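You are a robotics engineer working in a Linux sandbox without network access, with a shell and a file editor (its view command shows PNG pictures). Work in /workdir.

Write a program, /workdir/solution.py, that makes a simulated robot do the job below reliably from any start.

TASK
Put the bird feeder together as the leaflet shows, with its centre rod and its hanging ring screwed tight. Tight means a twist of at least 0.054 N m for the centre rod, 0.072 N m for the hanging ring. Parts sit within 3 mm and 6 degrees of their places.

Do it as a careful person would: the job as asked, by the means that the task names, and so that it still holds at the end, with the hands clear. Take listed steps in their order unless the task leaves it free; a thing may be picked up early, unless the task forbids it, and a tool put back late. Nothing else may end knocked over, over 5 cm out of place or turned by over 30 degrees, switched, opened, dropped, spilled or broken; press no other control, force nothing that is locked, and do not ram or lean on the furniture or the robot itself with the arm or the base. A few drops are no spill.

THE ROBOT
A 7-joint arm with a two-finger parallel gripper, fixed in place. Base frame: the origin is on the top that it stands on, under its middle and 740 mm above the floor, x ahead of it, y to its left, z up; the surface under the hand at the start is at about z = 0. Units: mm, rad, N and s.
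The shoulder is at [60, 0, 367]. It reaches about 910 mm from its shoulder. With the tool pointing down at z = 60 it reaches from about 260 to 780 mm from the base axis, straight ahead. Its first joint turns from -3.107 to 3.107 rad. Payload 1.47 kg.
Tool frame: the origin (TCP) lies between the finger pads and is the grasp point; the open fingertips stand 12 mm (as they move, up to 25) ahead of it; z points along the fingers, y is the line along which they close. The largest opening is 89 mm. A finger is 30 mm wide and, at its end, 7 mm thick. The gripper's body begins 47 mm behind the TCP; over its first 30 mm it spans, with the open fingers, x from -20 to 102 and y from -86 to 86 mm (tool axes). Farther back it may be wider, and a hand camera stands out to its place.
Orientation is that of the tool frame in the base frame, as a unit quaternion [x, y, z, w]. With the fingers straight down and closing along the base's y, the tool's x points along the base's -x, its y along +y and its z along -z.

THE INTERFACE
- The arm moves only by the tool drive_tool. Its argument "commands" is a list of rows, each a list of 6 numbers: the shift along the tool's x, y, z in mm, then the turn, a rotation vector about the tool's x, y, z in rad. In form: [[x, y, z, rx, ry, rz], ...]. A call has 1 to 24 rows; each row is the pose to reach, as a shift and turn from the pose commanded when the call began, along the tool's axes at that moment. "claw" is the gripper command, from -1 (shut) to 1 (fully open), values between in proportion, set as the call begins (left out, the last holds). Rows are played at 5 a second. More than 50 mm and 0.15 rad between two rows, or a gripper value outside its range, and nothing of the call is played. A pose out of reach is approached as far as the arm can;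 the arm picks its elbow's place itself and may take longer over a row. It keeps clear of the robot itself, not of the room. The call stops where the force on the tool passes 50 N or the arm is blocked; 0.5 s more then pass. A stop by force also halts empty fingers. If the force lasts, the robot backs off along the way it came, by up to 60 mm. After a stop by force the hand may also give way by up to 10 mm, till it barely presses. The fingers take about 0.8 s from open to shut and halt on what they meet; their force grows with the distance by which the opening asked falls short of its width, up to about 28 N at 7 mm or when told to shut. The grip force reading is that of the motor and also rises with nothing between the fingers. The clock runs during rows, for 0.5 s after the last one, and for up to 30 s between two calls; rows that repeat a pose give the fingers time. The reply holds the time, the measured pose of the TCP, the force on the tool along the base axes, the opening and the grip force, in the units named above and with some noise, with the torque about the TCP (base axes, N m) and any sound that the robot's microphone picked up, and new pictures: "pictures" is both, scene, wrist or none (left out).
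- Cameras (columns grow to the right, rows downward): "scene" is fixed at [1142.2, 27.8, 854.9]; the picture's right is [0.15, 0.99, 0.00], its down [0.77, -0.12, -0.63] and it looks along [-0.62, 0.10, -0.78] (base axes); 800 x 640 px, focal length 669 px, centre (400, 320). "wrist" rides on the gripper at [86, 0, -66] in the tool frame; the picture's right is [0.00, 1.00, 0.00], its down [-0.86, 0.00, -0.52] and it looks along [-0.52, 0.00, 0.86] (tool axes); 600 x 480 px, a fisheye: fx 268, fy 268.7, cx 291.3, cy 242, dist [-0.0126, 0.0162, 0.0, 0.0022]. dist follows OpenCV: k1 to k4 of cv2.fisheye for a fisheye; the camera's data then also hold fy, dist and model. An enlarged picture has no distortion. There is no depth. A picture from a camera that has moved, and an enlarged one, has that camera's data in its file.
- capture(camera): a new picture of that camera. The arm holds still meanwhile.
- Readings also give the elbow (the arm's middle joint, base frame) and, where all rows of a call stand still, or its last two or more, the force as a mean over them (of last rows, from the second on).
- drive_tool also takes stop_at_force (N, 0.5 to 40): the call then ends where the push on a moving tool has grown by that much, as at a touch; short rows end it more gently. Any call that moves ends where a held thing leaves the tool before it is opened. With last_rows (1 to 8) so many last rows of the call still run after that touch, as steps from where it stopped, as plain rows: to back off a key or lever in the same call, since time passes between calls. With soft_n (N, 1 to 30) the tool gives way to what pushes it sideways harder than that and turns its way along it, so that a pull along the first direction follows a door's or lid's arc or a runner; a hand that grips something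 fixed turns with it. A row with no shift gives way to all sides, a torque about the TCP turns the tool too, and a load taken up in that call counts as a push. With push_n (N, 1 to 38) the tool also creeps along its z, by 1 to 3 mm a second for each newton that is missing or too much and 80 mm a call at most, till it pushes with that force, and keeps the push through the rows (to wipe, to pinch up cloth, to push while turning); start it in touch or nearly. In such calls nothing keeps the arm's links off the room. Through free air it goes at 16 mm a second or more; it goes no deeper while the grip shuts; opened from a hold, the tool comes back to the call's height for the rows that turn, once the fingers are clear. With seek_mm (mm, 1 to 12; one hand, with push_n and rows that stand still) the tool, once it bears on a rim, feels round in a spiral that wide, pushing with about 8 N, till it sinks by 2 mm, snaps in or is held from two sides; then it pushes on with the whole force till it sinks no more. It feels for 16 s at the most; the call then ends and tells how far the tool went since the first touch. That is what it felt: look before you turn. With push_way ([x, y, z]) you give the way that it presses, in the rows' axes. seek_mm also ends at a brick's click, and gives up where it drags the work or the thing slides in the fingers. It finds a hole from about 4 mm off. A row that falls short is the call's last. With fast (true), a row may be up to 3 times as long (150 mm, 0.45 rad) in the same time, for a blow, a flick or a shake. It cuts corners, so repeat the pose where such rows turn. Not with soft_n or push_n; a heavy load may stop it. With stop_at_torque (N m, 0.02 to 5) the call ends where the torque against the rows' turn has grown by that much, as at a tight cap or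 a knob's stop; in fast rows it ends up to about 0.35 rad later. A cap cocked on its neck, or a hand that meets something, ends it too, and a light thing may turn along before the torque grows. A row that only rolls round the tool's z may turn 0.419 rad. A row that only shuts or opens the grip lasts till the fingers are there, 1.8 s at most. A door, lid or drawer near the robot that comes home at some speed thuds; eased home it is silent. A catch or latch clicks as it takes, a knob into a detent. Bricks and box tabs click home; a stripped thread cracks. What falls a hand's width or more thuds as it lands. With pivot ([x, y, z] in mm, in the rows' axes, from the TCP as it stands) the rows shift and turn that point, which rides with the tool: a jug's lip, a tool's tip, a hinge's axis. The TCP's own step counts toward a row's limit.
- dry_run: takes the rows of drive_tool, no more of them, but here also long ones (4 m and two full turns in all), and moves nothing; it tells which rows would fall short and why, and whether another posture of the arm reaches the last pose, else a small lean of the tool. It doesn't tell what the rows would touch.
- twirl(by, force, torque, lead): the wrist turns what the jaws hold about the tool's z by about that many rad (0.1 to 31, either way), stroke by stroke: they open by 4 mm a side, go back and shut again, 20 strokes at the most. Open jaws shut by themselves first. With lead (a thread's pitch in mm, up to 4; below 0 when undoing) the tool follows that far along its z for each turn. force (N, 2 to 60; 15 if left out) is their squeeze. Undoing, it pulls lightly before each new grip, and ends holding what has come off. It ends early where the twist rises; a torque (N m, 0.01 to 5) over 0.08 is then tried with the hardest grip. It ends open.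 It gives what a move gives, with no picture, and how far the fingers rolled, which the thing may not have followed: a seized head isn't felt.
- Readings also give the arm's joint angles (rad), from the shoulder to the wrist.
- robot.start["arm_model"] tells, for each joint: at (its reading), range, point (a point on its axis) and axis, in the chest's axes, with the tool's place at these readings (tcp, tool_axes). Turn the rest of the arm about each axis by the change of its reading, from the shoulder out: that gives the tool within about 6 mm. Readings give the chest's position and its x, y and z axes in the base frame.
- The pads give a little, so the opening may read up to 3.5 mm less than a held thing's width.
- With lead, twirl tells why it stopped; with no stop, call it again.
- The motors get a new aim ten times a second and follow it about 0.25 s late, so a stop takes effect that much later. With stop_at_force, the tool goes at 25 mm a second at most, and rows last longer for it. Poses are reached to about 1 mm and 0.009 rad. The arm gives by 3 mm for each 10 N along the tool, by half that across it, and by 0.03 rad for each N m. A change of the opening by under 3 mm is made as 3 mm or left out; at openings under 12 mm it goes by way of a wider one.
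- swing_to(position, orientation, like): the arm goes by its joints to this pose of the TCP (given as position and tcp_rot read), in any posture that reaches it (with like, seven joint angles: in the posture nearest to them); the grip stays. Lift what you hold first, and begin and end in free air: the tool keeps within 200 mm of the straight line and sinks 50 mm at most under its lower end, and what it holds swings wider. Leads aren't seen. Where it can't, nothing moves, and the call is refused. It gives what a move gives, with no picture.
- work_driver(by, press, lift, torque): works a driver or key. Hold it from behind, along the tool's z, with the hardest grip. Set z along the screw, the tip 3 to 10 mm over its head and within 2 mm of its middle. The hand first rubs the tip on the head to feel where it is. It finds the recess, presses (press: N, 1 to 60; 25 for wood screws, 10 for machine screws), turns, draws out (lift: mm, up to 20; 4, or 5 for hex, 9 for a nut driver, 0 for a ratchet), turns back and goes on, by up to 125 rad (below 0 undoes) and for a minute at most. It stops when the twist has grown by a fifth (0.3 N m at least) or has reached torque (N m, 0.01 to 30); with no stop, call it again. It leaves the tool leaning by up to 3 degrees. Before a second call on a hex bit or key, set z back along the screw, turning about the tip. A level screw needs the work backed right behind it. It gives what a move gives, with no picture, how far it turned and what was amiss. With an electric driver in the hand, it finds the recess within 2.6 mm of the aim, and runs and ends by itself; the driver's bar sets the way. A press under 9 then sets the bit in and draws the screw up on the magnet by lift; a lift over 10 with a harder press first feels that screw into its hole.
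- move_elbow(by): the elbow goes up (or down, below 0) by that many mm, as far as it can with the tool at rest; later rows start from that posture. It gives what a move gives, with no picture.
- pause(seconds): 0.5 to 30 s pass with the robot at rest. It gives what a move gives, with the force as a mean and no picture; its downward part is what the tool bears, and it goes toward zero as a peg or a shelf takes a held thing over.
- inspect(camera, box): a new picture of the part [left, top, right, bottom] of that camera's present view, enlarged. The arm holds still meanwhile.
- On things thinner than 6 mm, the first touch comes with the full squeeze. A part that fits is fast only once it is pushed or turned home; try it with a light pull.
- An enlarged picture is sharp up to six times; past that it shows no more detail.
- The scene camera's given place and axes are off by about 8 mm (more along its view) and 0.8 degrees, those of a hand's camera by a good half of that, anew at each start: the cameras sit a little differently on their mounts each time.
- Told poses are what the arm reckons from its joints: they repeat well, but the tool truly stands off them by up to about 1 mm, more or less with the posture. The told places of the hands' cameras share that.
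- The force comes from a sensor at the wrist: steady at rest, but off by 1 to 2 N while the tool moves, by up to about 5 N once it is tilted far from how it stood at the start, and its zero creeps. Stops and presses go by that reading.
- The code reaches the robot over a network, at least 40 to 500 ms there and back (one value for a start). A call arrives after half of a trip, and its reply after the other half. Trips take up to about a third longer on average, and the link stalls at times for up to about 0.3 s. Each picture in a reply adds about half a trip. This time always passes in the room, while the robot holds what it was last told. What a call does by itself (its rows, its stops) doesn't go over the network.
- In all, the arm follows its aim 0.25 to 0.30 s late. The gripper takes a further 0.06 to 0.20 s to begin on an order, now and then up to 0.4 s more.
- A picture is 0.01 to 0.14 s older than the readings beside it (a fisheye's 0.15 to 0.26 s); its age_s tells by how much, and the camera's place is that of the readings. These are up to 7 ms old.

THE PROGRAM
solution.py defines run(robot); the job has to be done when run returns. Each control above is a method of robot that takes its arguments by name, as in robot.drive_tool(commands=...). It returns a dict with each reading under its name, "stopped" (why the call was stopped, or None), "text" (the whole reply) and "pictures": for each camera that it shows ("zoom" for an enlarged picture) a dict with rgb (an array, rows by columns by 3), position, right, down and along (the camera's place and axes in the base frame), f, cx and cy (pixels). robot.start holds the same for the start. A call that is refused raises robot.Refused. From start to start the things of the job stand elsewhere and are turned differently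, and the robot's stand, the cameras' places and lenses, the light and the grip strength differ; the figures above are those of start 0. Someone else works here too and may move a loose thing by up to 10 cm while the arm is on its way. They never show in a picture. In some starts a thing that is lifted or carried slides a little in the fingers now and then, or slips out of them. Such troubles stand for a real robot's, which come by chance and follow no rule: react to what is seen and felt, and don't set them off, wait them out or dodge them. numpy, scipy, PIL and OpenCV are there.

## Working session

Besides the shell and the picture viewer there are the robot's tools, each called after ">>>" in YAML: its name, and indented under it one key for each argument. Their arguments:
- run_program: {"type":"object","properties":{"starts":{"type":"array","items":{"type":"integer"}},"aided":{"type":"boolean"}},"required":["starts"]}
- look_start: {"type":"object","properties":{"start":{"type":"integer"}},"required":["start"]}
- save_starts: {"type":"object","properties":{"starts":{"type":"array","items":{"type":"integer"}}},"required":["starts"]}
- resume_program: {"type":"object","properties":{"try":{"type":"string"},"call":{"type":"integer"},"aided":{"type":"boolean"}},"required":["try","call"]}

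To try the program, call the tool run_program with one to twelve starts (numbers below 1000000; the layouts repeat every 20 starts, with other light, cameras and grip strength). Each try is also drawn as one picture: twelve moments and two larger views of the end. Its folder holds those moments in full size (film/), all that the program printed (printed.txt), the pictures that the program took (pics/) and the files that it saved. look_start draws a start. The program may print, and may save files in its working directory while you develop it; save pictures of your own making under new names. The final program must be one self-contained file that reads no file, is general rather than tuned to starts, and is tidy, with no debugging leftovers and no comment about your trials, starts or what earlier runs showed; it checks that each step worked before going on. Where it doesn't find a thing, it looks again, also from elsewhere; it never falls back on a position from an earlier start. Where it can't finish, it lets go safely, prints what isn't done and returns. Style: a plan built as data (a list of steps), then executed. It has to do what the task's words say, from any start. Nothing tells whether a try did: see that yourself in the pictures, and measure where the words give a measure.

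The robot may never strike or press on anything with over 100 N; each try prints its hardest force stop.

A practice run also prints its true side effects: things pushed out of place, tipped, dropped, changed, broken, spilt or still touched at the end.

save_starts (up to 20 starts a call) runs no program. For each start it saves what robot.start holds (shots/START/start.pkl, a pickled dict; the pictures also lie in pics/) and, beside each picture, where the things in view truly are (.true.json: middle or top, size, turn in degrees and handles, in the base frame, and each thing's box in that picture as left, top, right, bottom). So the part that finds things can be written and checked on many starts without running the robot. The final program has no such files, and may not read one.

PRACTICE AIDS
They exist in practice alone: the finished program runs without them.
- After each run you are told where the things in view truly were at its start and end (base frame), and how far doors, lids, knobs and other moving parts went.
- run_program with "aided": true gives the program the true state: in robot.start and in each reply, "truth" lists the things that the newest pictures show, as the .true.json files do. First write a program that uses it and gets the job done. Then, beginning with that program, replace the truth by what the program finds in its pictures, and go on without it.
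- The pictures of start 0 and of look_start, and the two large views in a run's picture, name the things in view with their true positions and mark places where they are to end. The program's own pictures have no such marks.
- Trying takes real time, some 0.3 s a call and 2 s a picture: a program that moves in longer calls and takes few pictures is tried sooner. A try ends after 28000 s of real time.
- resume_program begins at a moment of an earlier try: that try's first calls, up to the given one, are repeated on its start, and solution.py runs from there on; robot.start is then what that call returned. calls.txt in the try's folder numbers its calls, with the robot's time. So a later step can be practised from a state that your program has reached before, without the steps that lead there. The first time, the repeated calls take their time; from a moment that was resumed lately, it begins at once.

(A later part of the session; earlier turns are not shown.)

```bash
cd /workdir; cat src/a_geom.py src/f_planner.py
```

```text
"""Assembles the bird feeder in the order of its leaflet.

The hand camera is calibrated on the feeder base. Every part is found by fitting
its outline to pictures, measured again in the fingers, set in its place by
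sight and touch, and checked there. Units: mm, rad, N. Poses are 4 x 4 matrices.
"""
import collections
import contextlib
import copy
import functools
import itertools
import operator
from dataclasses import dataclass, replace

import cv2
import numpy as np
from scipy.optimize import least_squares
from scipy.spatial import ConvexHull
from scipy.spatial.transform import Rotation

rad = np.radians
norm = np.linalg.norm
inv = np.linalg.inv
score = operator.itemgetter(0)
UP = np.array([0.0, 0.0, 1.0])
QUARTERS = [k * np.pi / 2 for k in range(4)]


class Trouble(Exception):
    """A step did not work. The message says what was seen or felt; place, where a lost part was last."""

    def __init__(self, message, place=None):
        super().__init__(message)
        self.place = place


# ---------------------------------------------------------------- geometry

def turn(vector):
    return cv2.Rodrigues(np.array(vector, float))[0]


def turn_of(matrix):
    return Rotation.from_matrix(matrix[:3, :3]).as_rotvec()


def pose(position=(0, 0, 0), rotation=(0, 0, 0)):
    """A pose from a position and a rotation matrix or rotation vector."""
    result = np.eye(4)
    result[:3, :3] = rotation if np.ndim(rotation) == 2 else turn(rotation)
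    result[:3, 3] = position
    return result


def spin(angle):
    return pose(rotation=(0, 0, angle))


def upended(length):
    return pose(length * UP, (np.pi, 0, 0))


def carry(frame, points):
    return np.asarray(points, float) @ frame[:3, :3].T + frame[:3, 3]


def shifted(frame, shift):
    return pose(frame[:3, 3] + shift, frame[:3, :3])


def raised(frame, height):
    return shifted(frame, height * UP)


def heading(frame):
    return np.arctan2(frame[1, 0], frame[0, 0])


def lean(frame):
    """The angle between a frame's z and the vertical."""
    return np.arccos(np.clip(frame[2, 2], -1, 1))


def level(frame, height=0.0):
    """The frame set upright at a height."""
    return pose((*frame[:2, 3], height), (0, 0, heading(frame)))


def apart(a, b):
    return norm(a[:3, 3] - b[:3, 3])


def wrap(angle, period=2 * np.pi):
    return (angle + period / 2) % period - period / 2


def unit(vector):
    return vector / (norm(vector, axis=-1, keepdims=True) + 1e-12)


def around(axis, count):
    """Unit vectors evenly spread around an axis."""
    axis = unit(np.asarray(axis, float))
    first = unit(np.cross(axis, (0, 1, 0) if abs(axis[1]) < 0.9 else (1, 0, 0)))
    angles = np.arange(count) * 2 * np.pi / count
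    return np.outer(np.cos(angles), first) + np.outer(np.sin(angles), np.cross(axis, first))


def along(a, b, step, margin=0.0):
    """Points on the line from a to b, a margin clear of its ends."""
    length = norm(b - a)
    margin = min(margin, length / 3)
    count = max(2, int(np.ceil((length - 2 * margin) / step)) + 1)
    return a + np.outer(np.linspace(margin, length - margin, count), unit(b - a))


def corners(low, high):
    return np.array(list(itertools.product(*zip(low, high))), float)


def pointing_down(yaw, pitch=0.0, roll=0.0):
    """Tool axes with x along yaw; roll swings the fingers about that line, pitch toward it."""
    return turn((0, 0, yaw)) @ np.diag([1.0, -1, -1]) @ turn((roll, 0, 0)) @ turn((0, pitch, 0))


class Solid:
    """A convex lump: its bounding planes and points along its edges."""

    def __init__(self, vertices):
        hull = ConvexHull(vertices)
        self.planes = np.unique(hull.equations.round(5), axis=0)
        self.centre = (vertices.min(0) + vertices.max(0)) / 2
        self.radius = norm(vertices - self.centre, axis=1).max()
        self.vertices = vertices
        points = []
        for face, others in enumerate(hull.neighbors):
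            for k, other in enumerate(others):
                if other > face and hull.equations[face, :3] @ hull.equations[other, :3] < 0.9999:
                    a, b = vertices[np.delete(hull.simplices[face], k)]
                    points.append(along(a, b, max(4.0, self.radius / 20)))
        self.points = np.unique(np.vstack(points).round(2), axis=0)

    def distance(self, points):
        return (points @ self.planes[:, :3].T + self.planes[:, 3]).max(1)

    def hides(self, points, eye):
        depth = points @ self.planes[:, :3].T + self.planes[:, 3] + 0.2
        slope = (eye - points) @ self.planes[:, :3].T
        crossing = -depth / np.where(abs(slope) < 1e-9, 1e-9, slope)
        enters = np.where(slope < 0, crossing, 0).max(1)
        leaves = np.where(slope >= 0, crossing, 1).min(1)
        return np.maximum(enters, 0) < np.minimum(leaves, 1)


class Shape:
    """A rigid thing: convex lumps and the edges that show in a picture. Parts can lie on its floor."""

    def __init__(self, clear=False, floor=-np.inf):
        self.clear, self.floor = clear, floor
        self.solids, self.lines, self.circles, self.flanks = [], [], [], []

    def lump(self, vertices):
        self.solids.append(Solid(np.asarray(vertices, float)))

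    def block(self, low, high, frame=np.eye(4), seen=True):
        points = carry(frame, corners(low, high))
        self.lump(points)
        if seen:
            self.lines += [(points[i], points[i | bit]) for i in range(8) for bit in (1, 2, 4) if not i & bit]

    def square(self, low, high, z, frame=np.eye(4)):
        points = carry(frame, corners((*low, z), (*high, z)))[[0, 2, 6, 4]]
        self.lines += list(zip(points, np.roll(points, 1, 0)))

    def circle(self, centre, radius, axis=UP):
        self.circles.append((np.array(centre, float), radius, unit(np.array(axis, float))))

    def round(self, a, b, radius, radius_b=None, rims=(True, True)):
        """A cylinder or cone from a to b."""
        a, b = np.array(a, float), np.array(b, float)
        radius_b = radius if radius_b is None else radius_b
        ring = around(b - a, 16)
        self.lump(np.r_[a + radius * ring, b + radius_b * ring])
        self.flanks.append((a, b, radius, radius_b))
        for shown, centre, size in zip(rims, (a, b), (radius, radius_b)):
            if shown:
                self.circle(centre, size, b - a)

    def vertices(self):
        return np.vstack([solid.vertices for solid in self.solids])

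    def centre(self):
        return (self.vertices.min(0) + self.vertices.max(0)) / 2

    def radius(self):
        return norm(self.vertices - self.centre, axis=1).max()

    def balls(self):
        return np.array([s.centre for s in self.solids]), np.array([s.radius for s in self.solids])

    def core(self):
        """Some points spread through the inside."""
        points = np.random.default_rng(0).uniform(self.vertices.min(0), self.vertices.max(0), (600, 3))
        return points[np.min([solid.distance(points) for solid in self.solids], 0) < -0.7][:30]

    def outline(self, eye, step):
        """Points on the edges, with their directions, for an eye in the shape's frame."""
        lines = list(self.lines)
        for a, b, radius, radius_b in self.flanks:
            axis = unit(b - a)
            height = (eye - a) @ axis
            out = eye - a - height * axis
            cosine = (radius + (radius_b - radius) * height / norm(b - a)) / (norm(out) + 1e-9)
            if abs(cosine) < 1:
                for side in (-1, 1):
                    way = cosine * unit(out) + side * np.sqrt(1 - cosine ** 2) * np.cross(axis, unit(out))
                    lines.append((a + radius * way, b + radius_b * way))
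        points = [along(a, b, step, 1.0) for a, b in lines]
        ways = [np.tile(unit(b - a), (len(p), 1)) for (a, b), p in zip(lines, points)]
        for centre, radius, axis in self.circles:
            ring = around(axis, max(12, int(2 * np.pi * radius / step)))
            points.append(centre + radius * ring)
            ways.append(np.cross(axis, ring))
        return np.vstack(points), np.vstack(ways)

    def hides(self, points, eye):
        """Which points the shape hides from an eye, all in its own frame."""
        hidden = np.zeros(len(points), bool)
        sight = unit(points - eye)
        for solid in self.solids:
            near = ~hidden & (norm(np.cross(sight, solid.centre - eye), axis=1) < solid.radius)
            if near.any():
                hidden[near] = solid.hides(points[near], eye)
        return hidden


@dataclass
class Body:
    shape: Shape
    pose: np.ndarray

    @property
    def centre(self):
        return carry(self.pose, self.shape.centre)

    @property
    def vertices(self):
        return carry(self.pose, self.shape.vertices)

    @property
    def lengthwise(self):
        return self.pose[:3, np.ptp(self.shape.vertices, axis=0).argmax()]

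    def hides(self, points, eye):
        back = inv(self.pose)
        return self.shape.hides(carry(back, points), carry(back, eye))

    def distance(self, points):
        local = carry(inv(self.pose), points)
        return np.min([solid.distance(local) for solid in self.shape.solids], 0)


class Group(Shape):
    """Several bodies that are looked for as one, in the frame of the first."""

    def __init__(self, bodies):
        super().__init__()
        self.members = [Body(body.shape, inv(bodies[0].pose) @ body.pose) for body in bodies]
        self.vertices = np.vstack([member.vertices for member in self.members])

    def outline(self, eye, step):
        lines = [(member.pose, *member.shape.outline(carry(inv(member.pose), eye), step)) for member in self.members]
        return (np.vstack([carry(at, points) for at, points, _ in lines]),
                np.vstack([ways @ at[:3, :3].T for at, _, ways in lines]))

    def hides(self, points, eye):
        return np.any([member.hides(points, eye) for member in self.members if not member.shape.clear], 0)


def gap_between(a, b, limit):
    """The room between two bodies, counted up to a limit."""
    if norm(a.centre - b.centre) - a.shape.radius - b.shape.radius > limit:
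        return limit
    there = inv(b.pose) @ a.pose
    back = inv(there)
    (centres_a, radii_a), (centres_b, radii_b) = a.shape.balls, b.shape.balls
    rough = norm(carry(there, centres_a)[:, None] - centres_b, axis=2) - radii_a[:, None] - radii_b
    for i, j in zip(*np.nonzero(rough < limit)):
        one, other = a.shape.solids[i], b.shape.solids[j]
        if other.distance(carry(there, one.centre[None]))[0] - one.radius > limit:
            continue
        if one.distance(carry(back, other.centre[None]))[0] - other.radius > limit:
            continue
        limit = min(limit, other.distance(carry(there, one.points)).min(),
                    one.distance(carry(back, other.points)).min())
    return limit


# ---------------------------------------------------------------- choosing grips and places

HOVER = 62.0
WRIST_LIMIT = 2.6


@dataclass(eq=False)
class Place:
    """Where a part is let go: a pose in the frame of its guide, if any, entered from a height above it.

    It may stop short of that by play. drop tells how far it is meant to slide on down by itself.
    """
    guide: str
    seat: np.ndarray
    entry: float
    play: float = PLAY
    final: bool = False
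    drop: float = 0.0

    def short(self, drop):
        return Place(self.guide, raised(self.seat, drop), max(self.entry - drop, 0), drop=drop)


@dataclass
class Move:
    """A way to move a part: its grip, its pose at the start, and its pose at the place in the guide's frame."""
    grip: Grip
    start: np.ndarray
    place: Place
    seat: np.ndarray


class Planner:
    """Chooses grips that are in reach and clear of everything, both where a part is and where it goes."""

    def __init__(self, space):
        self.space, self.joints, self.things = space, space.joints, space.things
        self.failed = []

    def frame(self, place):
        return self.things[place.guide].pose if place.guide else np.eye(4)

    def effort(self, name, part, grip, lift):
        """The cost of having the hand on a part at a pose, of shifting it by lift, and of leaving it."""
        tool, wide = part @ grip.tool, grip.opening
        if tool[2, 2] > -0.45 or abs(self.joints.wrist_turn(tool)) > WRIST_LIMIT:
            return np.inf
        checks = [(tool, wide, 0.7), (shifted(tool, lift), grip.width, 3), (backed(tool, HOVER), wide, 5), (tool, grip.width, 0.7)]
        checks += [(shifted(tool, length * unit(lift)), grip.width, 2) for length in np.arange(12, norm(lift), 20)]
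        checks += [(backed(tool, d), wide, 2) for d in (15, 35)]
        if not all(self.space.clear(Body(hand_shape(round(opening)), at), margin, [name]) for at, opening, margin in checks):
            return np.inf
        postures = [self.joints.solve(at) for at, _, _ in checks[:3]]
        if any(angles is None or not self.space.links_clear(angles, 5) for angles in postures) or np.ptp(postures, axis=0).max() > 0.9:
            return np.inf
        hand = Body(hand_shape(round(wide)), tool)
        room = min(gap_between(hand, other, 6) for other in self.space.others(name, *GUIDES))
        distrust = sum(distance(tool, other) < 20 for other in self.failed)
        return 3 * max(map(self.joints.strain, postures)) + 0.15 * (6 - room) + 2 * distrust

    def cheapest(self, name, part, grip, lift):
        """The best of the turns that leave the part the same: its cost, and the part's pose so turned."""
        options = [part @ symmetry for symmetry in KINDS[kind_of(name)].symmetries]
        costs = [0.1 * self.joints.wrist_turn(option @ grip.tool) ** 2 for option in options]
        best = np.inf, part
        for k in np.argsort(costs):
            if costs[k] < best[0] - 0.05:
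                best = min(best, (costs[k] + self.effort(name, options[k], grip, lift), options[k]), key=score)
        return best

    def lift(self, name):
        """The shift that frees a part from what it stands in: upward, or outward from under the robot's stand."""
        body = self.things[name]
        way = body.pose[:3, 2] if lean(body.pose) < KINDS[kind_of(name)].wobble + 0.03 else UP
        if gap_between(Body(body.shape, raised(body.pose, 50)), self.things["stand"], 8) < 8:
            way = unit(body.centre * (1, 1, 0)) + 0.3 * UP
        lifts = [length * way for length in range(15, 190, 10)]
        return next((lift for lift in lifts if self.space.clear(Body(body.shape, shifted(body.pose, lift)), 7, [name])), lifts[1])

    def spots(self, name, tilt, yaws):
        """Free places where a part can rest at a tilt, the easiest to reach first.

        The table is taken to end with the trays, the leaflet and the robot.
        """
        corners = np.vstack([(0, 0, 0), *(self.things[guide].vertices for guide in ("rack", "tray", "leaflet"))])
        sides = ConvexHull(corners[:, :2]).equations
        points = carry(self.things["base"].pose, plane_grid((450, 450), 18).reshape(-1, 3))
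        points = points[(points[:, :2] @ sides[:, :2].T + sides[:, 2]).max(1) < -30]
        for body in self.space.others(name, "rack", "tray"):
            points = points[body.distance(points + 7 * UP) > 25]
        spots = []
        for point in sorted(points, key=lambda point: abs(norm((point - self.joints.points[0])[:2]) - 450)):
            for yaw in yaws:
                body = resting(kind_of(name), tilt, yaw, point + self.space.floor_at(point) * UP)
                if (not any(other == yaw and apart(body.pose, spot.seat) < 60 for other, spot in spots)
                        and self.space.clear(Body(body.shape, raised(body.pose, 7)), 6.5, [name])
                        and self.space.clear(Body(body.shape, raised(body.pose, 11)), 14, [name, "rack", "tray"])):
                    spots.append((yaw, Place(None, body.pose, 2)))
        return [spot for _, spot in spots]

    def places(self, step, tier):
        """Where a part may go: first its seat, then places to stand it for a new grip, then places to lay it."""
        name, kind = step.name, kind_of(step.name)
        entry, tilts = step.mouth - step.seat[2, 3], rad(KINDS[kind].tilts)
        if tier == 0:
            return [Place("base", raised(step.seat, step.thread), entry - step.thread, step.play, final=True)]
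        if tier == 2:
            spots = [spot for tilt in tilts[1:] for spot in self.spots(name, tilt, np.arange(8) * np.pi / 4)]
            return spots + [spot.short(5) for spot in spots]
        if kind not in HOLDERS:
            return self.spots(name, 0, np.arange(0, KINDS[kind].turns[1], np.pi / 4))
        holders = [Place("rack", holder, HOLDER_DEPTH[kind]) for holder in HOLDERS[kind]]
        holders += [Place("base", later.seat, entry, step.play) for later in PLAN[PLAN.index(step) + 1:] if kind_of(later.name) == kind]
        holders = [place for place in holders if self.space.vacant(kind, self.frame(place) @ place.seat, name)]
        return [place.short(8) for place in self.places(step, 0) + holders] if kind == "perch" else holders

    def choose(self, step, in_hand=None, direct=True):
        """The first move of the shortest chain that takes a part to its seat, or None.

        in_hand is the grip if the part is held already. Unless direct, the seat is not the first stop.
        """
        name, grips = step.name, sorted(KINDS[kind_of(step.name)].grips, key=lambda grip: grip.cost)
        places, lift = functools.cache(functools.partial(self.places, step)), None if in_hand else self.lift(name)

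        @functools.cache
        def hold(place, grip, taking=True):
            if place:
                part = raised(self.frame(place) @ place.seat, -taking * place.drop)
                return self.cheapest(name, part, grip, (place.entry + taking * place.drop + 20) * UP)
            return (0, None) if in_hand else self.cheapest(name, self.things[name].pose, grip, lift)

        def link(origin, place, usable):
            best = np.inf, None
            for grip in usable:
                if grip.cost < best[0] and grip.cost + hold(origin, grip)[0] < best[0]:
                    (taking, start), (leaving, seat) = hold(origin, grip), hold(place, grip, False)
                    if grip.cost + taking + leaving < best[0]:
                        best = grip.cost + taking + leaving, Move(grip, start, place, inv(self.frame(place)) @ seat)
            return best[1]

        def onward(origin, tiers, usable):
            for tier in tiers:
                for place in places(tier):
                    move = link(origin, place, usable)
                    if move and (tier == 0 or onward(place, range(tier), grips)):
                        return move
            return None

        return onward(None, range(0 if direct else 1, 3), [in_hand] if in_hand else grips)
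```

```bash
cd /workdir; cat src/b_shapes.py
```

```text
# ---------------------------------------------------------------- the things
# A part's frame lies in the middle of its foot, with z up as it stands in the feeder.

TRAY_FLOOR, TRAY_RIM = 4.0, 11.0
SOCKET, SOCKET_TOP, BASE_FLOOR = 40.0, 26.0, 8.0
LEDGE, LEDGE_TOP, PIN = 83.0, 22.0, 28.0
STUD_TOP, ROD_FOOT, ROD_TOP = 24.0, 14.0, 174.0
WIDEST = 89.0
PLAY = 2.3


def base_shape():
    shape = Shape(floor=BASE_FLOOR)
    shape.block((-73, -73, 0), (73, 73, BASE_FLOOR), seen=False)
    for side in map(spin, QUARTERS):
        shape.block((72, -73, 0), (75, 73, 26), side, seen=False)
        shape.block((74, -38, 0), (91, 38, LEDGE_TOP), side)
        shape.block((SOCKET - 11.3, SOCKET - 11.3, BASE_FLOOR - 1), (SOCKET + 11.3, SOCKET + 11.3, SOCKET_TOP), side)
        shape.square((SOCKET - 9.3,) * 2, (SOCKET + 9.3,) * 2, SOCKET_TOP, side)
        for y in (-PIN, PIN):
            shape.circle(carry(side, (LEDGE, y, LEDGE_TOP)), 3.4)
    shape.round((0, 0, BASE_FLOOR), (0, 0, ROD_FOOT), 5, rims=(False, True))
    shape.round((0, 0, ROD_FOOT), (0, 0, STUD_TOP - 1), 3, rims=(False, False))
    shape.circle((0, 0, STUD_TOP), 2)
    return shape


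def rod_shape():
    shape = Shape()
    shape.round((0, 0, 0), (0, 0, 147), 5)
    shape.round((0, 0, 149), (0, 0, 159), 3, rims=(True, False))
    shape.circle((0, 0, 160), 2.0)
    return shape


def funnel_shape(radius, brim, neck, shoulder, top):
    shape = Shape()
    shape.round((0, 0, 0), (0, 0, brim), radius, rims=(True, False))
    shape.round((0, 0, brim), (0, 0, shoulder), radius, neck)
    shape.round((0, 0, shoulder), (0, 0, top), neck, rims=(False, True))
    shape.circle((0, 0, top), 5.6)
    return shape


def post_shape():
    shape = Shape()
    shape.block((-4.2, -4.2, 0), (4.2, 4.2, 100), seen=False)
    for side in map(spin, QUARTERS):
        shape.block((2.2, 2.2, 0), (7.9, 7.9, 100), side, seen=False)
        path = carry(side, [(7.9, 2.2, 0), (7.9, 7.9, 0), (2.2, 7.9, 0)])
        shape.lines += [(point, point + 100 * UP) for point in path]
        shape.lines += [(path[k] + z * UP, path[k + 1] + z * UP) for k in (0, 1) for z in (0, 100)]
        for z in (0, 100):
            notch = carry(side, [(7.9, 2.2, z), (4.2, 2.2, z), (4.2, -2.2, z), (7.9, -2.2, z)])
            shape.lines += list(zip(notch, notch[1:]))
    return shape


def pane_shape():
    shape = Shape(clear=True)
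    shape.block((-35.5, -1.5, 0), (35.5, 1.5, 80))
    return shape


def perch_shape():
    shape = Shape()
    shape.round((-43, 0, 36), (43, 0, 36), 6, rims=(False, False))
    for side in (-1, 1):
        shape.circle((side * 44, 0, 36), 5, (1, 0, 0))
        shape.round((side * PIN, 0, 0), (side * PIN, 0, 31), 3, rims=(True, False))
    return shape


def frame_shape():
    shape = Shape()
    shape.block((-52.3, -52.3, 0), (52.3, 52.3, 11.5))
    shape.round((0, 0, 11.5), (0, 0, 23), 10.7, rims=(False, True))
    shape.circle((0, 0, 23), 5.6)
    for side in map(spin, QUARTERS):
        shape.square((5, 5), (32.6, 32.6), 11.5, side)
    return shape


def washer_shape():
    shape = Shape()
    shape.round((0, 0, 0), (0, 0, 7), 15.45)
    shape.circle((0, 0, 7), 6.3)
    return shape


def ring_shape():
    shape = Shape()
    shape.round((0, 0, 0), (0, 0, 13), 11.9)
    shape.round((0, 0, 13), (0, 0, 16), 11.9, 8.8, rims=(False, True))
    loop = (0, 0, 28) + 13.1 * around((0, 1, 0), 14)
    for a, b in zip(loop, np.roll(loop, 1, 0)):
        shape.round(a, b, 2.8, rims=(False, False))
    return shape


def tray_shape(low, high):
    shape = Shape(floor=TRAY_FLOOR)
    (x0, y0), (x1, y1) = low, high
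    shape.block((x0, y0, 0), (x1, y1, TRAY_FLOOR), seen=False)
    for a, b in (((x0, y0), (x1, y0 + 4)), ((x0, y1 - 4), (x1, y1)), ((x0, y0), (x0 + 4, y1)), ((x1 - 4, y0), (x1, y1))):
        shape.block((*a, 0), (*b, TRAY_RIM), seen=False)
    for x in (x0, x1):
        shape.lines.append((np.array([x, y0 + 12, TRAY_RIM]), np.array([x, y1 - 12, TRAY_RIM])))
    for y in (y0, y1):
        shape.lines.append((np.array([x0 + 12, y, TRAY_RIM]), np.array([x1 - 12, y, TRAY_RIM])))
    return shape


HOLDERS = {
    "rod": [pose((193.5, 0, TRAY_FLOOR))],
    "post": [pose((48 * k, 0, TRAY_FLOOR)) for k in range(4)],
    "pane": [pose((167.6, 73.6 + 47 * k, TRAY_FLOOR)) for k in range(4)],
    "perch": [pose((29.9, 73.6 + 47 * k, TRAY_FLOOR)) for k in range(4)],
}
HOLDER_DEPTH = {"rod": 25.0, "post": 12.0, "pane": 14.0, "perch": 14.0}


def rack_shape():
    """The tray with the holders; its frame lies in the first post's holder."""
    shape = tray_shape((-31.2, -49.7), (225.8, 246))
    for kind, half in (("post", (11, 11)), ("pane", (39, 5)), ("perch", (37.9, 7.8))):
        for holder in HOLDERS[kind]:
            shape.block((-half[0], -half[1], -1), (*half, HOLDER_DEPTH[kind]), holder)
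    foot = HOLDERS["rod"][0][:3, 3]
    shape.round(foot, foot + HOLDER_DEPTH["rod"] * UP, 8.7)
    return shape


def leaflet_shape():
    """The standing leaflet; its frame lies in the middle of its lower edge."""
    shape = Shape()
    foot, top, back = (np.array([[-208.0, y, z], [208.0, y, z]]) for y, z in ((0, 0), (140, 267), (200, 0)))
    shape.lump(np.r_[foot, top, top + (0, 4, 0), back])
    shape.lines += [(foot[0], foot[1]), (foot[0], top[0]), (foot[1], top[1]), (top[0], top[1])]
    sheet = pose((0, -1, 0), (np.arctan2(267, 140), 0, 0))
    shape.square((-186, 196), (-110, 240), 0, sheet)
    shape.square((122, 19), (182, 79), 0, sheet)
    return shape


def stand_shape():
    """The robot's own stand and column, in the base frame."""
    shape = Shape()
    shape.block((-155, -131, 68), (137.5, 217, 101.5), seen=False)
    shape.round((0, 0, 0), (0, 0, 68), 113, rims=(False, False))
    shape.round((60, 0, 102), (60, 0, 420), 60, rims=(False, False))
    return shape


def mast_shape():
    shape = Shape()
    shape.round((-108, 172, 102), (-108, 172, 1000), 30)
    return shape


def room_shape():
    """The room behind the table, where furniture may stand; in the rack's frame."""
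    shape = Shape()
    shape.block((-1000, 670, 0), (-80, 1200, 1000), seen=False)
    return shape


def fingertip(opening):
    """How far the fingertips stand ahead of the TCP: they swing on links."""
    return np.sqrt(55.0 ** 2 - (opening / 2 - 9) ** 2) - 30.0


@functools.lru_cache(None)
def hand_shape(opening, camera=True):
    shape = Shape()
    tip, inner = fingertip(opening), opening / 2
    for side in (spin(0), spin(np.pi)):
        rim = [(x * sign, z) for sign in (-1, 1) for x, z in ((15.5, tip - 39), (15.5, tip - 3), (12.5, tip))]
        shape.lump(carry(side, [(x, y, z) for x, z in rim for y in (inner, inner + 7)]))
        shape.block((-8.5, inner + 6, tip - 42), (8.5, inner + 13.5, tip - 8), side, seen=False)
        links = [(inner + 6, tip - 40), (inner + 20, tip - 40), (min(inner + 52, 87), tip - 62),
                 (min(inner + 52, 87), tip - 82), (45, -85), (12, -46)]
        shape.lump(carry(side, [(x, y, z) for y, z in links for x in (-14, 14)]))
    shape.lump(np.r_[corners((-25, -51, -47), (25, 51, -46)), corners((-37, -51, -150), (37, 51, -149))])
    shape.block((-57, -16, -120), (-30, 16, -78), seen=False)
    if camera:
        shape.lump([(x, y, z) for x, z in ((30, -128), (30, -110), (85, -95), (80, -86)) for y in (-6, 6)])
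        shape.lump([(x, y, z) for x, z in ((73, -76), (95, -64), (108, -86), (86, -99)) for y in (-14, 14)])
    return shape


SHAPES = {
    "base": base_shape(), "rod": rod_shape(), "cone": funnel_shape(27, 2.5, 9.5, 20.5, 34), "post": post_shape(),
    "pane": pane_shape(), "perch": perch_shape(), "frame": frame_shape(), "roof": funnel_shape(77.8, 2, 12.8, 22, 40),
    "washer": washer_shape(), "ring": ring_shape(), "rack": rack_shape(), "tray": tray_shape((-128.5, -148.5), (128.5, 148.5)),
    "leaflet": leaflet_shape(), "stand": stand_shape(), "mast": mast_shape(), "room": room_shape(),
}


# Red and blue against green, and the brightness, as logarithms counted from the table's: usual values and spread.
COLOURS = {
    "frame": ((-0.32, -0.33, -0.45), (0.13, 0.13, 0.5)),
    "cone": ((0.26, -1.0, -0.1), (0.1, 0.3, 0.6)), "ring": ((0.34, -0.95, -0.45), (0.12, 0.35, 0.6)),
    "post": ((0.43, -0.39, -0.55), (0.09, 0.1, 0.45)), "roof": ((0.67, -0.63, -0.5), (0.15, 0.16, 0.7)),
    "perch": ((0.26, -0.37, -0.1), (0.06, 0.08, 0.4)), "washer": ((0.07, -0.02, -1.05), (0.1, 0.13, 0.3)),
    "rod": ((0.08, -0.12, -0.3), (0.13, 0.18, 0.5)), "pane": ((0, -0.04, -0.05), (0.06, 0.09, 0.35)),
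}


# ---------------------------------------------------------------- grips and the plan

@dataclass(eq=False)
class Grip:
    """The tool's pose and the point between the pads, in the part's frame; and the part's width there."""
    tool: np.ndarray
    point: tuple
    width: float
    cost: float = 0.0

    @property
    def opening(self):
        return min(self.width + 10, WIDEST)


def grips(point, width, yaws=(0,), pitches=(0,), rolls=(0,), pad=(0, 6), aside=0.0, cost=0.0):
    """Grips that put a point of the part on a point of the pads; angles in degrees.

    pad tells how far that point lies toward the pads' low corner, and behind their tips.
    aside moves the grip toward the side that the hand leans to.
    """
    made = []
    for yaw, pitch, roll in itertools.product(yaws, pitches, rolls):
        axes = pointing_down(*rad([yaw, pitch, roll]))
        place = np.array(point) - axes @ (-pad[0] * np.sign(pitch), 0, fingertip(width) - pad[1])
        tool = pose(place - aside * unit(axes[:, 2] * (1, 1, 0)), axes)
        made.append(Grip(tool, point, width, cost + (abs(pitch) + abs(roll)) / 30 + 0.1 * (pitch < 0)))
    return made


def either(*angles):
    return [sign * angle for angle in angles for sign in (1, -1)]


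@dataclass
class Kind:
    """How a kind of part is handled: the turns that leave it the same, its tilts at rest, its grips.

    The first grip of a part that is screwed lies along its axis. A part that is the same
    upside down has its length given. On a soft part the fingers close only as far as shut.
    In a loose holder, a part can lean to either side by wobble.
    """
    turns: list
    tilts: tuple
    grips: list
    length: float = 0.0
    shut: float = 0.0
    wobble: float = 0.0

    def symmetries(self):
        ends = [np.eye(4), upended(self.length)] if self.length else [np.eye(4)]
        return [end @ spin(angle) for end in ends for angle in self.turns]


ANY_TURN = list(np.arange(24) * np.pi / 12)
LEANING = either(15, 25, 33, 40, 48)
KINDS = {
    "rod": Kind(ANY_TURN, (0, 90), [
        *grips((0, 0, 135), 10, pad=(0, 12)),
        *grips((0, 0, 132), 10, pitches=LEANING, pad=(0, 11)),
        *grips((0, 0, 105), 10, pitches=either(45, 60), pad=(-11, 4)),
        *grips((0, 0, 80), 10, pitches=either(90), pad=(0, 3.5))]),
    "cone": Kind(ANY_TURN, (0, 119), [
        *grips((0, 0, 28), 19, pitches=(0, *either(15, 28, 38, 44, 52, 58)), pad=(7.5, 4)),
        *grips((0, 0, 28), 19, pitches=either(75, 90), pad=(8.5, 4))]),
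    "post": Kind(QUARTERS, (0, 90), [
        *grips((0, 0, 90), 15.8, pad=(0, 10)),
        *grips((0, 0, 88), 15.8, pitches=LEANING, pad=(6, 8)),
        *grips((0, 0, 72), 15.8, pitches=either(40, 50, 60), pad=(-11, 6)),
        *grips((0, 0, 50), 15.8, pitches=either(90), pad=(0, 5))], length=100),
    "pane": Kind([0, np.pi], (0, 90), [
        *grips((0, 0, 72), 3, pitches=either(33, 40, 48), pad=(4, 7)),
        *grips((0, 0, 73), 3, pitches=either(20, 26, 33), pad=(4, 7), aside=10, cost=0.5),
        *grips((0, 0, 74), 3, pitches=either(15), pad=(4, 6), aside=14, cost=1.2),
        *grips((0, 0, 58), 71, yaws=(90,), pitches=either(45, 55), pad=(-13.7, 1.8)),
        *grips((0, 0, 40), 71, yaws=(90,), pitches=either(90), pad=(0, 0.6)),
        *grips((0, 0, 40), 71, yaws=(90,), pitches=either(65, 77), pad=(-12.5, 0.75), cost=1),
        *grips((0, 0, 40), 80, rolls=either(90), pitches=(0, *either(15, 25, 35)), pad=(12.5, 0.75), cost=0.5)], length=80, wobble=0.089),
    "perch": Kind([0, np.pi], (0, 85), [
        *grips((0, 0, 36), 12, pitches=(0, *either(15, 30)), rolls=(0, *either(14, 20, 26)), pad=(6, 8)),
        *grips((PIN, 0, 21.5), 6, yaws=either(90), pitches=either(45), pad=(-12.2, 3.3)),
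        *grips((0, 0, 36), 12, rolls=either(75, 85, 95, 105), pad=(0, 4.5)),
        *grips((PIN, 0, 13), 6, yaws=either(90), pitches=either(85, 95, 105), pad=(0, 2.5), cost=0.5)]),
    "frame": Kind(QUARTERS, (0,), grips((0, 0, 18), 21.4, yaws=range(0, 90, 15), pitches=(0, *LEANING), pad=(10.5, 4.2))),
    "roof": Kind(ANY_TURN, (0,), grips((0, 0, 31), 25.6, pitches=(0, *LEANING), pad=(8, 5))),
    "washer": Kind(ANY_TURN, (0,), grips((0, 0, 5), 30.9, pitches=(0, *LEANING), pad=(9.5, 2.6)), length=7, shut=28),
    "ring": Kind([0, np.pi], (0, 108), [
        *grips((0, 0, 30), 5.6, pad=(0, 11)),
        *grips((0, 0, 31), 5.6, pitches=LEANING, pad=(4, 8)),
        *grips((0, 0, 8), 23.8, yaws=either(0, 15), pitches=(0, *LEANING), pad=(10, 4), cost=1),
        *grips((0, 0, 28), 31.8, yaws=(90,), pitches=(0, *LEANING), pad=(4, 6), cost=1),
        *grips((0, 0, 28), 31.8, yaws=(90,), pitches=either(52, 60), pad=(-11.5, 3.5), cost=1),
        *grips((0, 0, 28), 31.8, yaws=(90,), pitches=either(100), pad=(0, 3.5))]),
}


@dataclass(eq=False)
class Step:
    """A part goes to its seat in the base's frame, down through a mouth at that height.

    From as high as play over its seat, it slides home by itself. The last mm of the way,
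    as many as thread says, are screwed; twist is the least that counts as tight.
    """
    name: str
    seat: np.ndarray
    mouth: float
    play: float = PLAY
    thread: float = 0.0
    twist: float = 0.0


def on_each_side(kind, seat, mouth, play):
    return [Step(f"{kind} {k}", spin(QUARTERS[side]) @ seat, mouth, play) for k, side in enumerate((0, 2, 1, 3), 1)]


PLAN = [
    Step("rod 1", pose((0, 0, ROD_FOOT)), STUD_TOP, thread=4, twist=0.054),
    Step("cone", pose((0, 0, BASE_FLOOR)), ROD_TOP, play=14),
    *on_each_side("post", pose((SOCKET, SOCKET, BASE_FLOOR)), SOCKET_TOP, play=6),
    *on_each_side("pane", pose((0, SOCKET, SOCKET_TOP)), BASE_FLOOR + 100, play=14),
    *on_each_side("perch", pose((0, LEDGE, 8)), LEDGE_TOP, play=5),
    Step("frame", pose((0, 0, 101)), ROD_TOP, play=3),
    Step("roof", pose((0, 0, 116)), ROD_TOP, play=8),
    Step("washer", pose((0, 0, 156)), ROD_TOP, play=5),
    Step("ring", pose((0, 0, 163)), ROD_TOP, thread=7, twist=0.072),
]
```

```bash
cd /workdir; cat src/d_arm.py
```

```text
# ---------------------------------------------------------------- the arm

LINK_RADIUS = 58.0
LINE, SWING = "line", "swing"
ROUGHLY_KNOWN = {"leaflet": 12.0, "stand": 1.5}
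GUIDES = ("base", "rack", "tray")
FIXED = ("stand", "mast", "room")


class Joints:
    """The arm's model: where its tool and links stand at given joint angles."""

    def __init__(self, start):
        model = start["arm_model"]
        chest = pose(start["chest position"], np.array(start["chest axes"]).T)
        self.points = carry(chest, model["point"])
        self.axes = unit(np.array(model["axis"]) @ chest[:3, :3].T)
        self.tool = chest @ pose(model["tcp"], np.array(model["tool_axes"]).T)
        self.at = np.array(model["at"])
        self.low, self.high = np.array(model["range"]).T + [[0.08], [-0.08]]

    def forward(self, angles):
        """The tool's pose, and a point and the direction of each joint's axis."""
        rotation, shift, points, axes = np.eye(3), np.zeros(3), [], []
        for point, axis, angle in zip(self.points, self.axes, angles - self.at):
            points.append(rotation @ point + shift)
            axes.append(rotation @ axis)
            rotation = rotation @ turn(axis * angle)
            shift = points[-1] - rotation @ point
        return pose(shift, rotation) @ self.tool, np.array(points), np.array(axes)

    def bearing(self, point):
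        return np.arctan2(*(point - self.points[0])[1::-1])

    def wrist_turn(self, tool):
        """About how far the last joint stands from its middle at a tool pose."""
        level = turn(np.cross(tool[:3, 2], -UP)) @ tool[:3, :3]
        return wrap(self.bearing(carry(tool, (0, 0, -200))) - heading(level))

    def solve(self, tool):
        """Joint angles for a tool pose with the elbow and the forearm about upright, or None."""
        angles = np.array([self.bearing(carry(tool, (0, 0, -200))), 0, 0, 2.1, 0, 1.1, self.wrist_turn(tool)])
        upright = np.diag([0, 0, 0.02, 0, 0.012, 0, 0])
        for _ in range(25):
            now, points, axes = self.forward(angles)
            miss = np.r_[(tool - now)[:3, 3] / 300, cv2.Rodrigues(tool[:3, :3] @ now[:3, :3].T)[0][:, 0]]
            slopes = np.r_[np.cross(axes, now[:3, 3] - points).T / 300, axes.T, upright]
            step = np.linalg.solve(slopes.T @ slopes + 1e-4 * np.eye(7), slopes.T @ np.r_[miss, -upright @ angles])
            if norm(miss) < 3e-3 and norm(step) < 0.03:
                return angles
            angles = np.clip(angles + step * min(1.0, 0.5 / norm(step)), self.low, self.high)
        return None

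    def strain(self, angles):
        """How awkward a posture is: near a joint's end, stretched out at elbow or wrist, or twisted."""
        room = np.minimum(angles - self.low, self.high - angles)
        stretch = max(0.75 - angles[3], 0) + max(0.35 - abs(angles[5]), 0)
        return np.maximum(0.45 - room, 0).sum() + stretch + 0.1 * (angles[2] ** 2 + angles[4] ** 2)

    def links(self, angles):
        """Points along the middle of the arm, from the shoulder to the hand; elbow and wrist bulge to one side."""
        tool, points, axes = self.forward(angles)
        chain = [points[1], points[2], points[3], points[3] - 70 * axes[3], points[5] - 170 * axes[4],
                 points[5] - 50 * axes[5], points[5] + 15 * axes[5], carry(tool, (0, 0, -245)), carry(tool, (0, 0, -170))]
        return np.vstack([along(a, b, 30) for a, b in zip(chain, chain[1:])])


def between(start, goal, share):
    """The pose at a share of the straight way from start to goal."""
    return start @ pose(share * carry(inv(start), goal[:3, 3]), share * turn_of(inv(start) @ goal))


def distance(a, b):
    """How unlike two poses are, with a turn counted 100 mm out from its axis."""
    return apart(a, b) + 100 * norm(turn_of(inv(a) @ b))


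def backed(tool, length):
    return tool @ pose((0, 0, -length))


class Arm:
    """Moves the arm, works the fingers and takes pictures.

    held is the part in the fingers, in the tool's frame; grasp is the opening at which they hold it.
    """

    def __init__(self, robot):
        self.robot = robot
        self.joints = Joints(robot.start)
        self.held = self.grasp = self.scene = None
        self.read(robot.start)
        self.mount = inv(self.tool) @ told_pose(robot.start["pictures"]["wrist"])
        self.lens = View(robot.start["pictures"]["wrist"])
        self.tint = self.lens.tint

    def read(self, reply, way=()):
        """Takes in a reply. Rows count from the commanded pose, the aim: it is kept track of along their way."""
        self.tool = pose(reply["position"], Rotation.from_quat(reply["tcp_rot"]).as_matrix())
        if reply["stopped"]:
            way = [between(a, b, share) for a, b in zip(way, way[1:]) for share in np.linspace(0, 1, 21)]
            way = sorted(way, key=lambda at: -distance(at, self.tool))
        close = way and distance(way[-1], self.tool) < 6
        self.aim = between(way[-1], self.tool, 0.15) if close else self.tool
        self.angles = np.array(reply["joint angles"])
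        self.opening = reply["finger_gap"]
        self.force, self.moment = np.array(reply["ft_force"]), np.array(reply["moment"])
        self.stopped = reply["stopped"]
        if self.held and self.opening < 1.2:
            self.held, place = None, self.load.centre
            raise Trouble("the part slipped out of the fingers", place)
        if self.held and self.opening < self.grasp - 2.5:
            fingers, load = Body(hand_shape(round(self.opening + 2)), self.tool), self.load
            slides = (slide for slide in range(40) if gap_between(fingers, Body(load.shape, raised(load.pose, -slide)), 1) > 0)
            self.hold(load.shape, raised(load.pose, -next(slides, 0)))
            raise Trouble("the part has slid in the fingers")
        return reply

    def hold(self, shape, place):
        """Notes that the fingers hold a part, which is now at a pose."""
        self.held, self.grasp = Body(shape, inv(self.tool) @ place), self.opening

    @property
    def hand(self):
        return Body(hand_shape(round(self.opening)), self.tool)

    @property
    def load(self):
        """The part in the fingers, where it is now."""
        return Body(self.held.shape, self.tool @ self.held.pose)

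    def drive(self, rows, **options):
        rows = [[float(value) for value in row] for row in rows]
        way = [self.aim] + [self.aim @ pose(row[:3], row[3:]) for row in rows]
        return self.read(self.robot.drive_tool(commands=rows, **options), way)

    def line(self, goal, stride=35.0, rest=1, **options):
        """Goes straight to a pose; tells whether it got there without a stop."""
        while True:
            change = inv(self.aim) @ goal
            row = np.r_[change[:3, 3], turn_of(change)]
            count = int(max(norm(row[:3]) / stride, norm(row[3:]) / 0.13)) + 1
            shares = np.minimum(np.arange(1, count + rest + 1) / count, 1)[:24]
            self.drive(np.outer(shares, row), **options)
            if self.stopped or shares[-1] == 1:
                return not self.stopped

    def path(self, poses, **options):
        changes = [inv(self.aim) @ at for at in poses]
        self.drive([np.r_[change[:3, 3], turn_of(change)] for change in changes], **options)

    def roll(self, angle, position, stride, **options):
        """Turns the tool about its own z at a position close by, and rests."""
        count = int(abs(angle) / stride) + 1
        shares = np.minimum(np.arange(count + 3) / count, 1)
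        self.drive([np.r_[carry(inv(self.aim), position), 0, 0, share * angle] for share in shares], **options)

    def rest(self):
        """Lets the arm come to rest, so that its readings hold for a picture."""
        self.drive([np.zeros(6)])

    def swing(self, goal, angles):
        orientation = Rotation.from_matrix(goal[:3, :3]).as_quat()
        self.read(self.robot.swing_to(position=goal[:3, 3].tolist(), orientation=orientation.tolist(), like=angles.tolist()), [goal])

    def lift_elbow(self):
        self.read(self.robot.move_elbow(by=250))

    def fingers(self, opening):
        self.drive([np.zeros(6)] * 2, claw=float(np.clip(2 * opening / WIDEST - 1, -1, 1)))

    def enlarge(self, camera, lens, local, margin):
        """A camera's picture, enlarged around some points that are given in its own frame."""
        pixels = lens.pixels(local)
        half = np.clip(np.ptp(pixels, axis=0).max() / 2 + margin * lens.focal[0] / norm(local.mean(0)), 30, 190)
        middle = np.clip((pixels.min(0) + pixels.max(0)) / 2, half, lens.size - half)
        box = np.r_[middle - half, middle + half].astype(int).tolist()
        return self.robot.inspect(camera=camera, box=box)["pictures"]["zoom"]

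    def view(self, picture):
        """A picture that the hand camera has just taken."""
        return View(picture, self.tool, self.mount, [Body(hand_shape(round(self.opening), False), self.tool)], self.tint)

    def look(self, points, margin):
        """The hand camera's view of some points."""
        return self.view(self.enlarge("wrist", self.lens, carry(inv(self.tool @ self.mount), points), margin))

    def watch(self, points, margin):
        """The fixed camera's view of some points."""
        view = View(self.enlarge("scene", self.scene, carry(inv(self.scene.pose), points), margin), covers=[self.hand])
        view.pose = self.scene.pose
        return view


class Space:
    """What stands on the table, and the ways that keep clear of it."""

    def __init__(self, arm):
        self.arm, self.joints = arm, arm.joints
        self.things = {name: Body(SHAPES[name], np.eye(4)) for name in ("stand", "mast")}

    def others(self, *names):
        return [body for name, body in self.things.items() if name not in names]

    def bearer(self, point):
        """The name of the base or the tray that lies under a point, if any."""
        low = (point * (1, 1, 0) + 2 * UP)[None]
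        return next((name for name in GUIDES if self.things[name].distance(low)[0] < 0), None)

    def floor_at(self, point):
        bearer = self.bearer(point)
        return SHAPES[bearer].floor if bearer else 0.0

    def move(self, guide, place):
        """Notes a new place of the base or a tray, and so of all that stands on it."""
        change = level(place) @ inv(self.things[guide].pose)
        for body in [body for body in self.others("leaflet", *FIXED) if self.bearer(body.centre) == guide]:
            body.pose = change @ body.pose

    def clear(self, body, margin, skip=()):
        """Whether a body keeps a margin from the table and the things, and more from the leaflet."""
        if body.vertices[:, 2].min() < min(margin, 10):
            return False
        for name, other in self.things.items():
            need = margin + ROUGHLY_KNOWN.get(name, 0)
            if name not in skip and gap_between(body, other, need) < need:
                return False
        return True

    def vacant(self, kind, place, name):
        """Whether no part, the named one aside, is in the way of one of that kind at a pose."""
        body = Body(SHAPES[kind], place)
        return all(gap_between(body, other, 0) > -1.5 and other.distance(carry(place, body.shape.core)).min() > -0.5
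                   for other in self.others(name, *GUIDES))

    def steady(self, name, body):
        """Whether a loose part could rest as it is, with its middle over the points at which something bears it."""
        points = carry(body.pose, np.vstack([solid.points for solid in body.shape.solids]))
        gaps = np.min([points[:, 2], *(other.distance(points) for other in self.others(name, "leaflet"))], 0)
        feet = points[gaps < np.clip(gaps.min(), 0, 3) + 4] - body.centre
        return (feet @ around(UP, 16).T > -3).any(0).all()

    def links_clear(self, angles, margin):
        links, need = self.joints.links(angles), LINK_RADIUS + margin
        near = [body for body in self.others("stand") if norm(links - body.centre, axis=1).min() < body.shape.radius + need]
        return min([links[:, 2].min()] + [body.distance(links).min() for body in near]) > need

    def hand_clear(self, tool, opening, margin):
        """Whether the hand and its load are clear of everything at a pose."""
        held = self.arm.held
        bodies = [Body(hand_shape(round(opening)), tool)] + ([Body(held.shape, tool @ held.pose)] if held else [])
        return all(self.clear(body, margin) for body in bodies)

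    def free(self, tool, angles, opening, margin):
        return self.links_clear(angles, min(margin, 15)) and self.hand_clear(tool, opening, margin)

    def leg(self, start, angles, goal, refused):
        """How the arm can go from one pose to another: (manner, goal, its angles), or None.

        refused holds the poses that the robot would not swing to.
        """
        ends = self.joints.solve(goal)
        if ends is None:
            return None
        sliding = apart(start, goal) < 270 and norm(turn_of(inv(start) @ goal)) < 0.15
        straight = abs(ends - angles).max() < (1.8 if sliding else 0.7) and (sliding or abs(angles[2]) < 0.35)
        if not straight and any(distance(goal, other) < 1 for other in refused):
            return None
        length = max(apart(start, goal), 200 * abs(ends - angles).max())
        for share in np.linspace(0, 1, int(length / 18) + 2)[1:]:
            now = angles + share * (ends - angles)
            tool = between(start, goal, share) if straight else self.joints.forward(now)[0]
            margin = np.clip(0.25 * length * min(share, 1 - share), 3, 12 if straight else 30)
            if not self.free(tool, now, self.arm.opening, margin):
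                return None
        return LINE if straight else SWING, goal, ends

    def route(self, goal, refused):
        """The lowest and most direct way to a pose that is clear, as a list of legs."""
        start, known = self.arm.tool, {}

        def exits(tool):
            lifts = [(h, raised(tool, h)) for h in (0, 50, 110, 180, 260)]
            return lifts + [(h + 30, backed(tool, h)) for h in (70, 150) if tool[2, 2] > -0.98]

        middles = [(0, None)] + [(cost + 150, tool) for cost, tool in self.waypoints(start, goal)]
        ways = itertools.product(enumerate(exits(start)), enumerate(middles), enumerate(exits(goal)))
        for way in sorted(ways, key=lambda way: sum(cost for _, (cost, _) in way)):
            stops = [((k, index), tool) for k, (index, (_, tool)) in enumerate(way) if index] + [("goal", goal)]
            legs, name, tool, angles = [], "start", start, self.arm.angles
            for next_name, next_tool in stops:
                if (name, next_name) not in known:
                    known[name, next_name] = self.leg(tool, angles, next_tool, refused)
                if known[name, next_name] is None:
                    break
                legs.append(known[name, next_name])
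                name, (_, tool, angles) = next_name, legs[-1]
            else:
                return legs
        raise Trouble("there is no clear way for the arm")

    def waypoints(self, start, goal):
        """Poses high over the middle of the work, with the hand pointing down."""
        middle = self.things["base"].centre if "base" in self.things else start[:3, 3]
        bearing = self.joints.bearing(middle)
        yaw = bearing - (self.joints.wrist_turn(start) + self.joints.wrist_turn(goal)) / 2
        place = self.joints.points[0][:2] + 420 * np.array([np.cos(bearing), np.sin(bearing)])
        return [(z - 350, pose((*place, z), pointing_down(yaw))) for z in (350, 430, 520)]

    def travel(self, goal):
        """Goes through free air to a pose; where the robot refuses a swing, it takes a way without that one."""
        arm, refused = self.arm, []
        if abs(arm.angles[2]) > 0.35 and not self.links_clear(arm.angles, 15):
            arm.lift_elbow()
        for _ in range(8):
            legs = self.route(goal, refused)
            try:
                for manner, tool, angles in legs:
                    if manner == SWING:
                        arm.swing(tool, angles)
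                    else:
                        arm.line(tool, 45)
                    if arm.stopped or apart(arm.tool, tool) > 8:
                        raise Trouble(f"the arm stopped on its way: {arm.stopped}")
                return
            except arm.robot.Refused:
                dbg("swing refused", xyz(tool), angles)
                refused.append(tool)
        raise Trouble("the robot refused every way that was tried")
```

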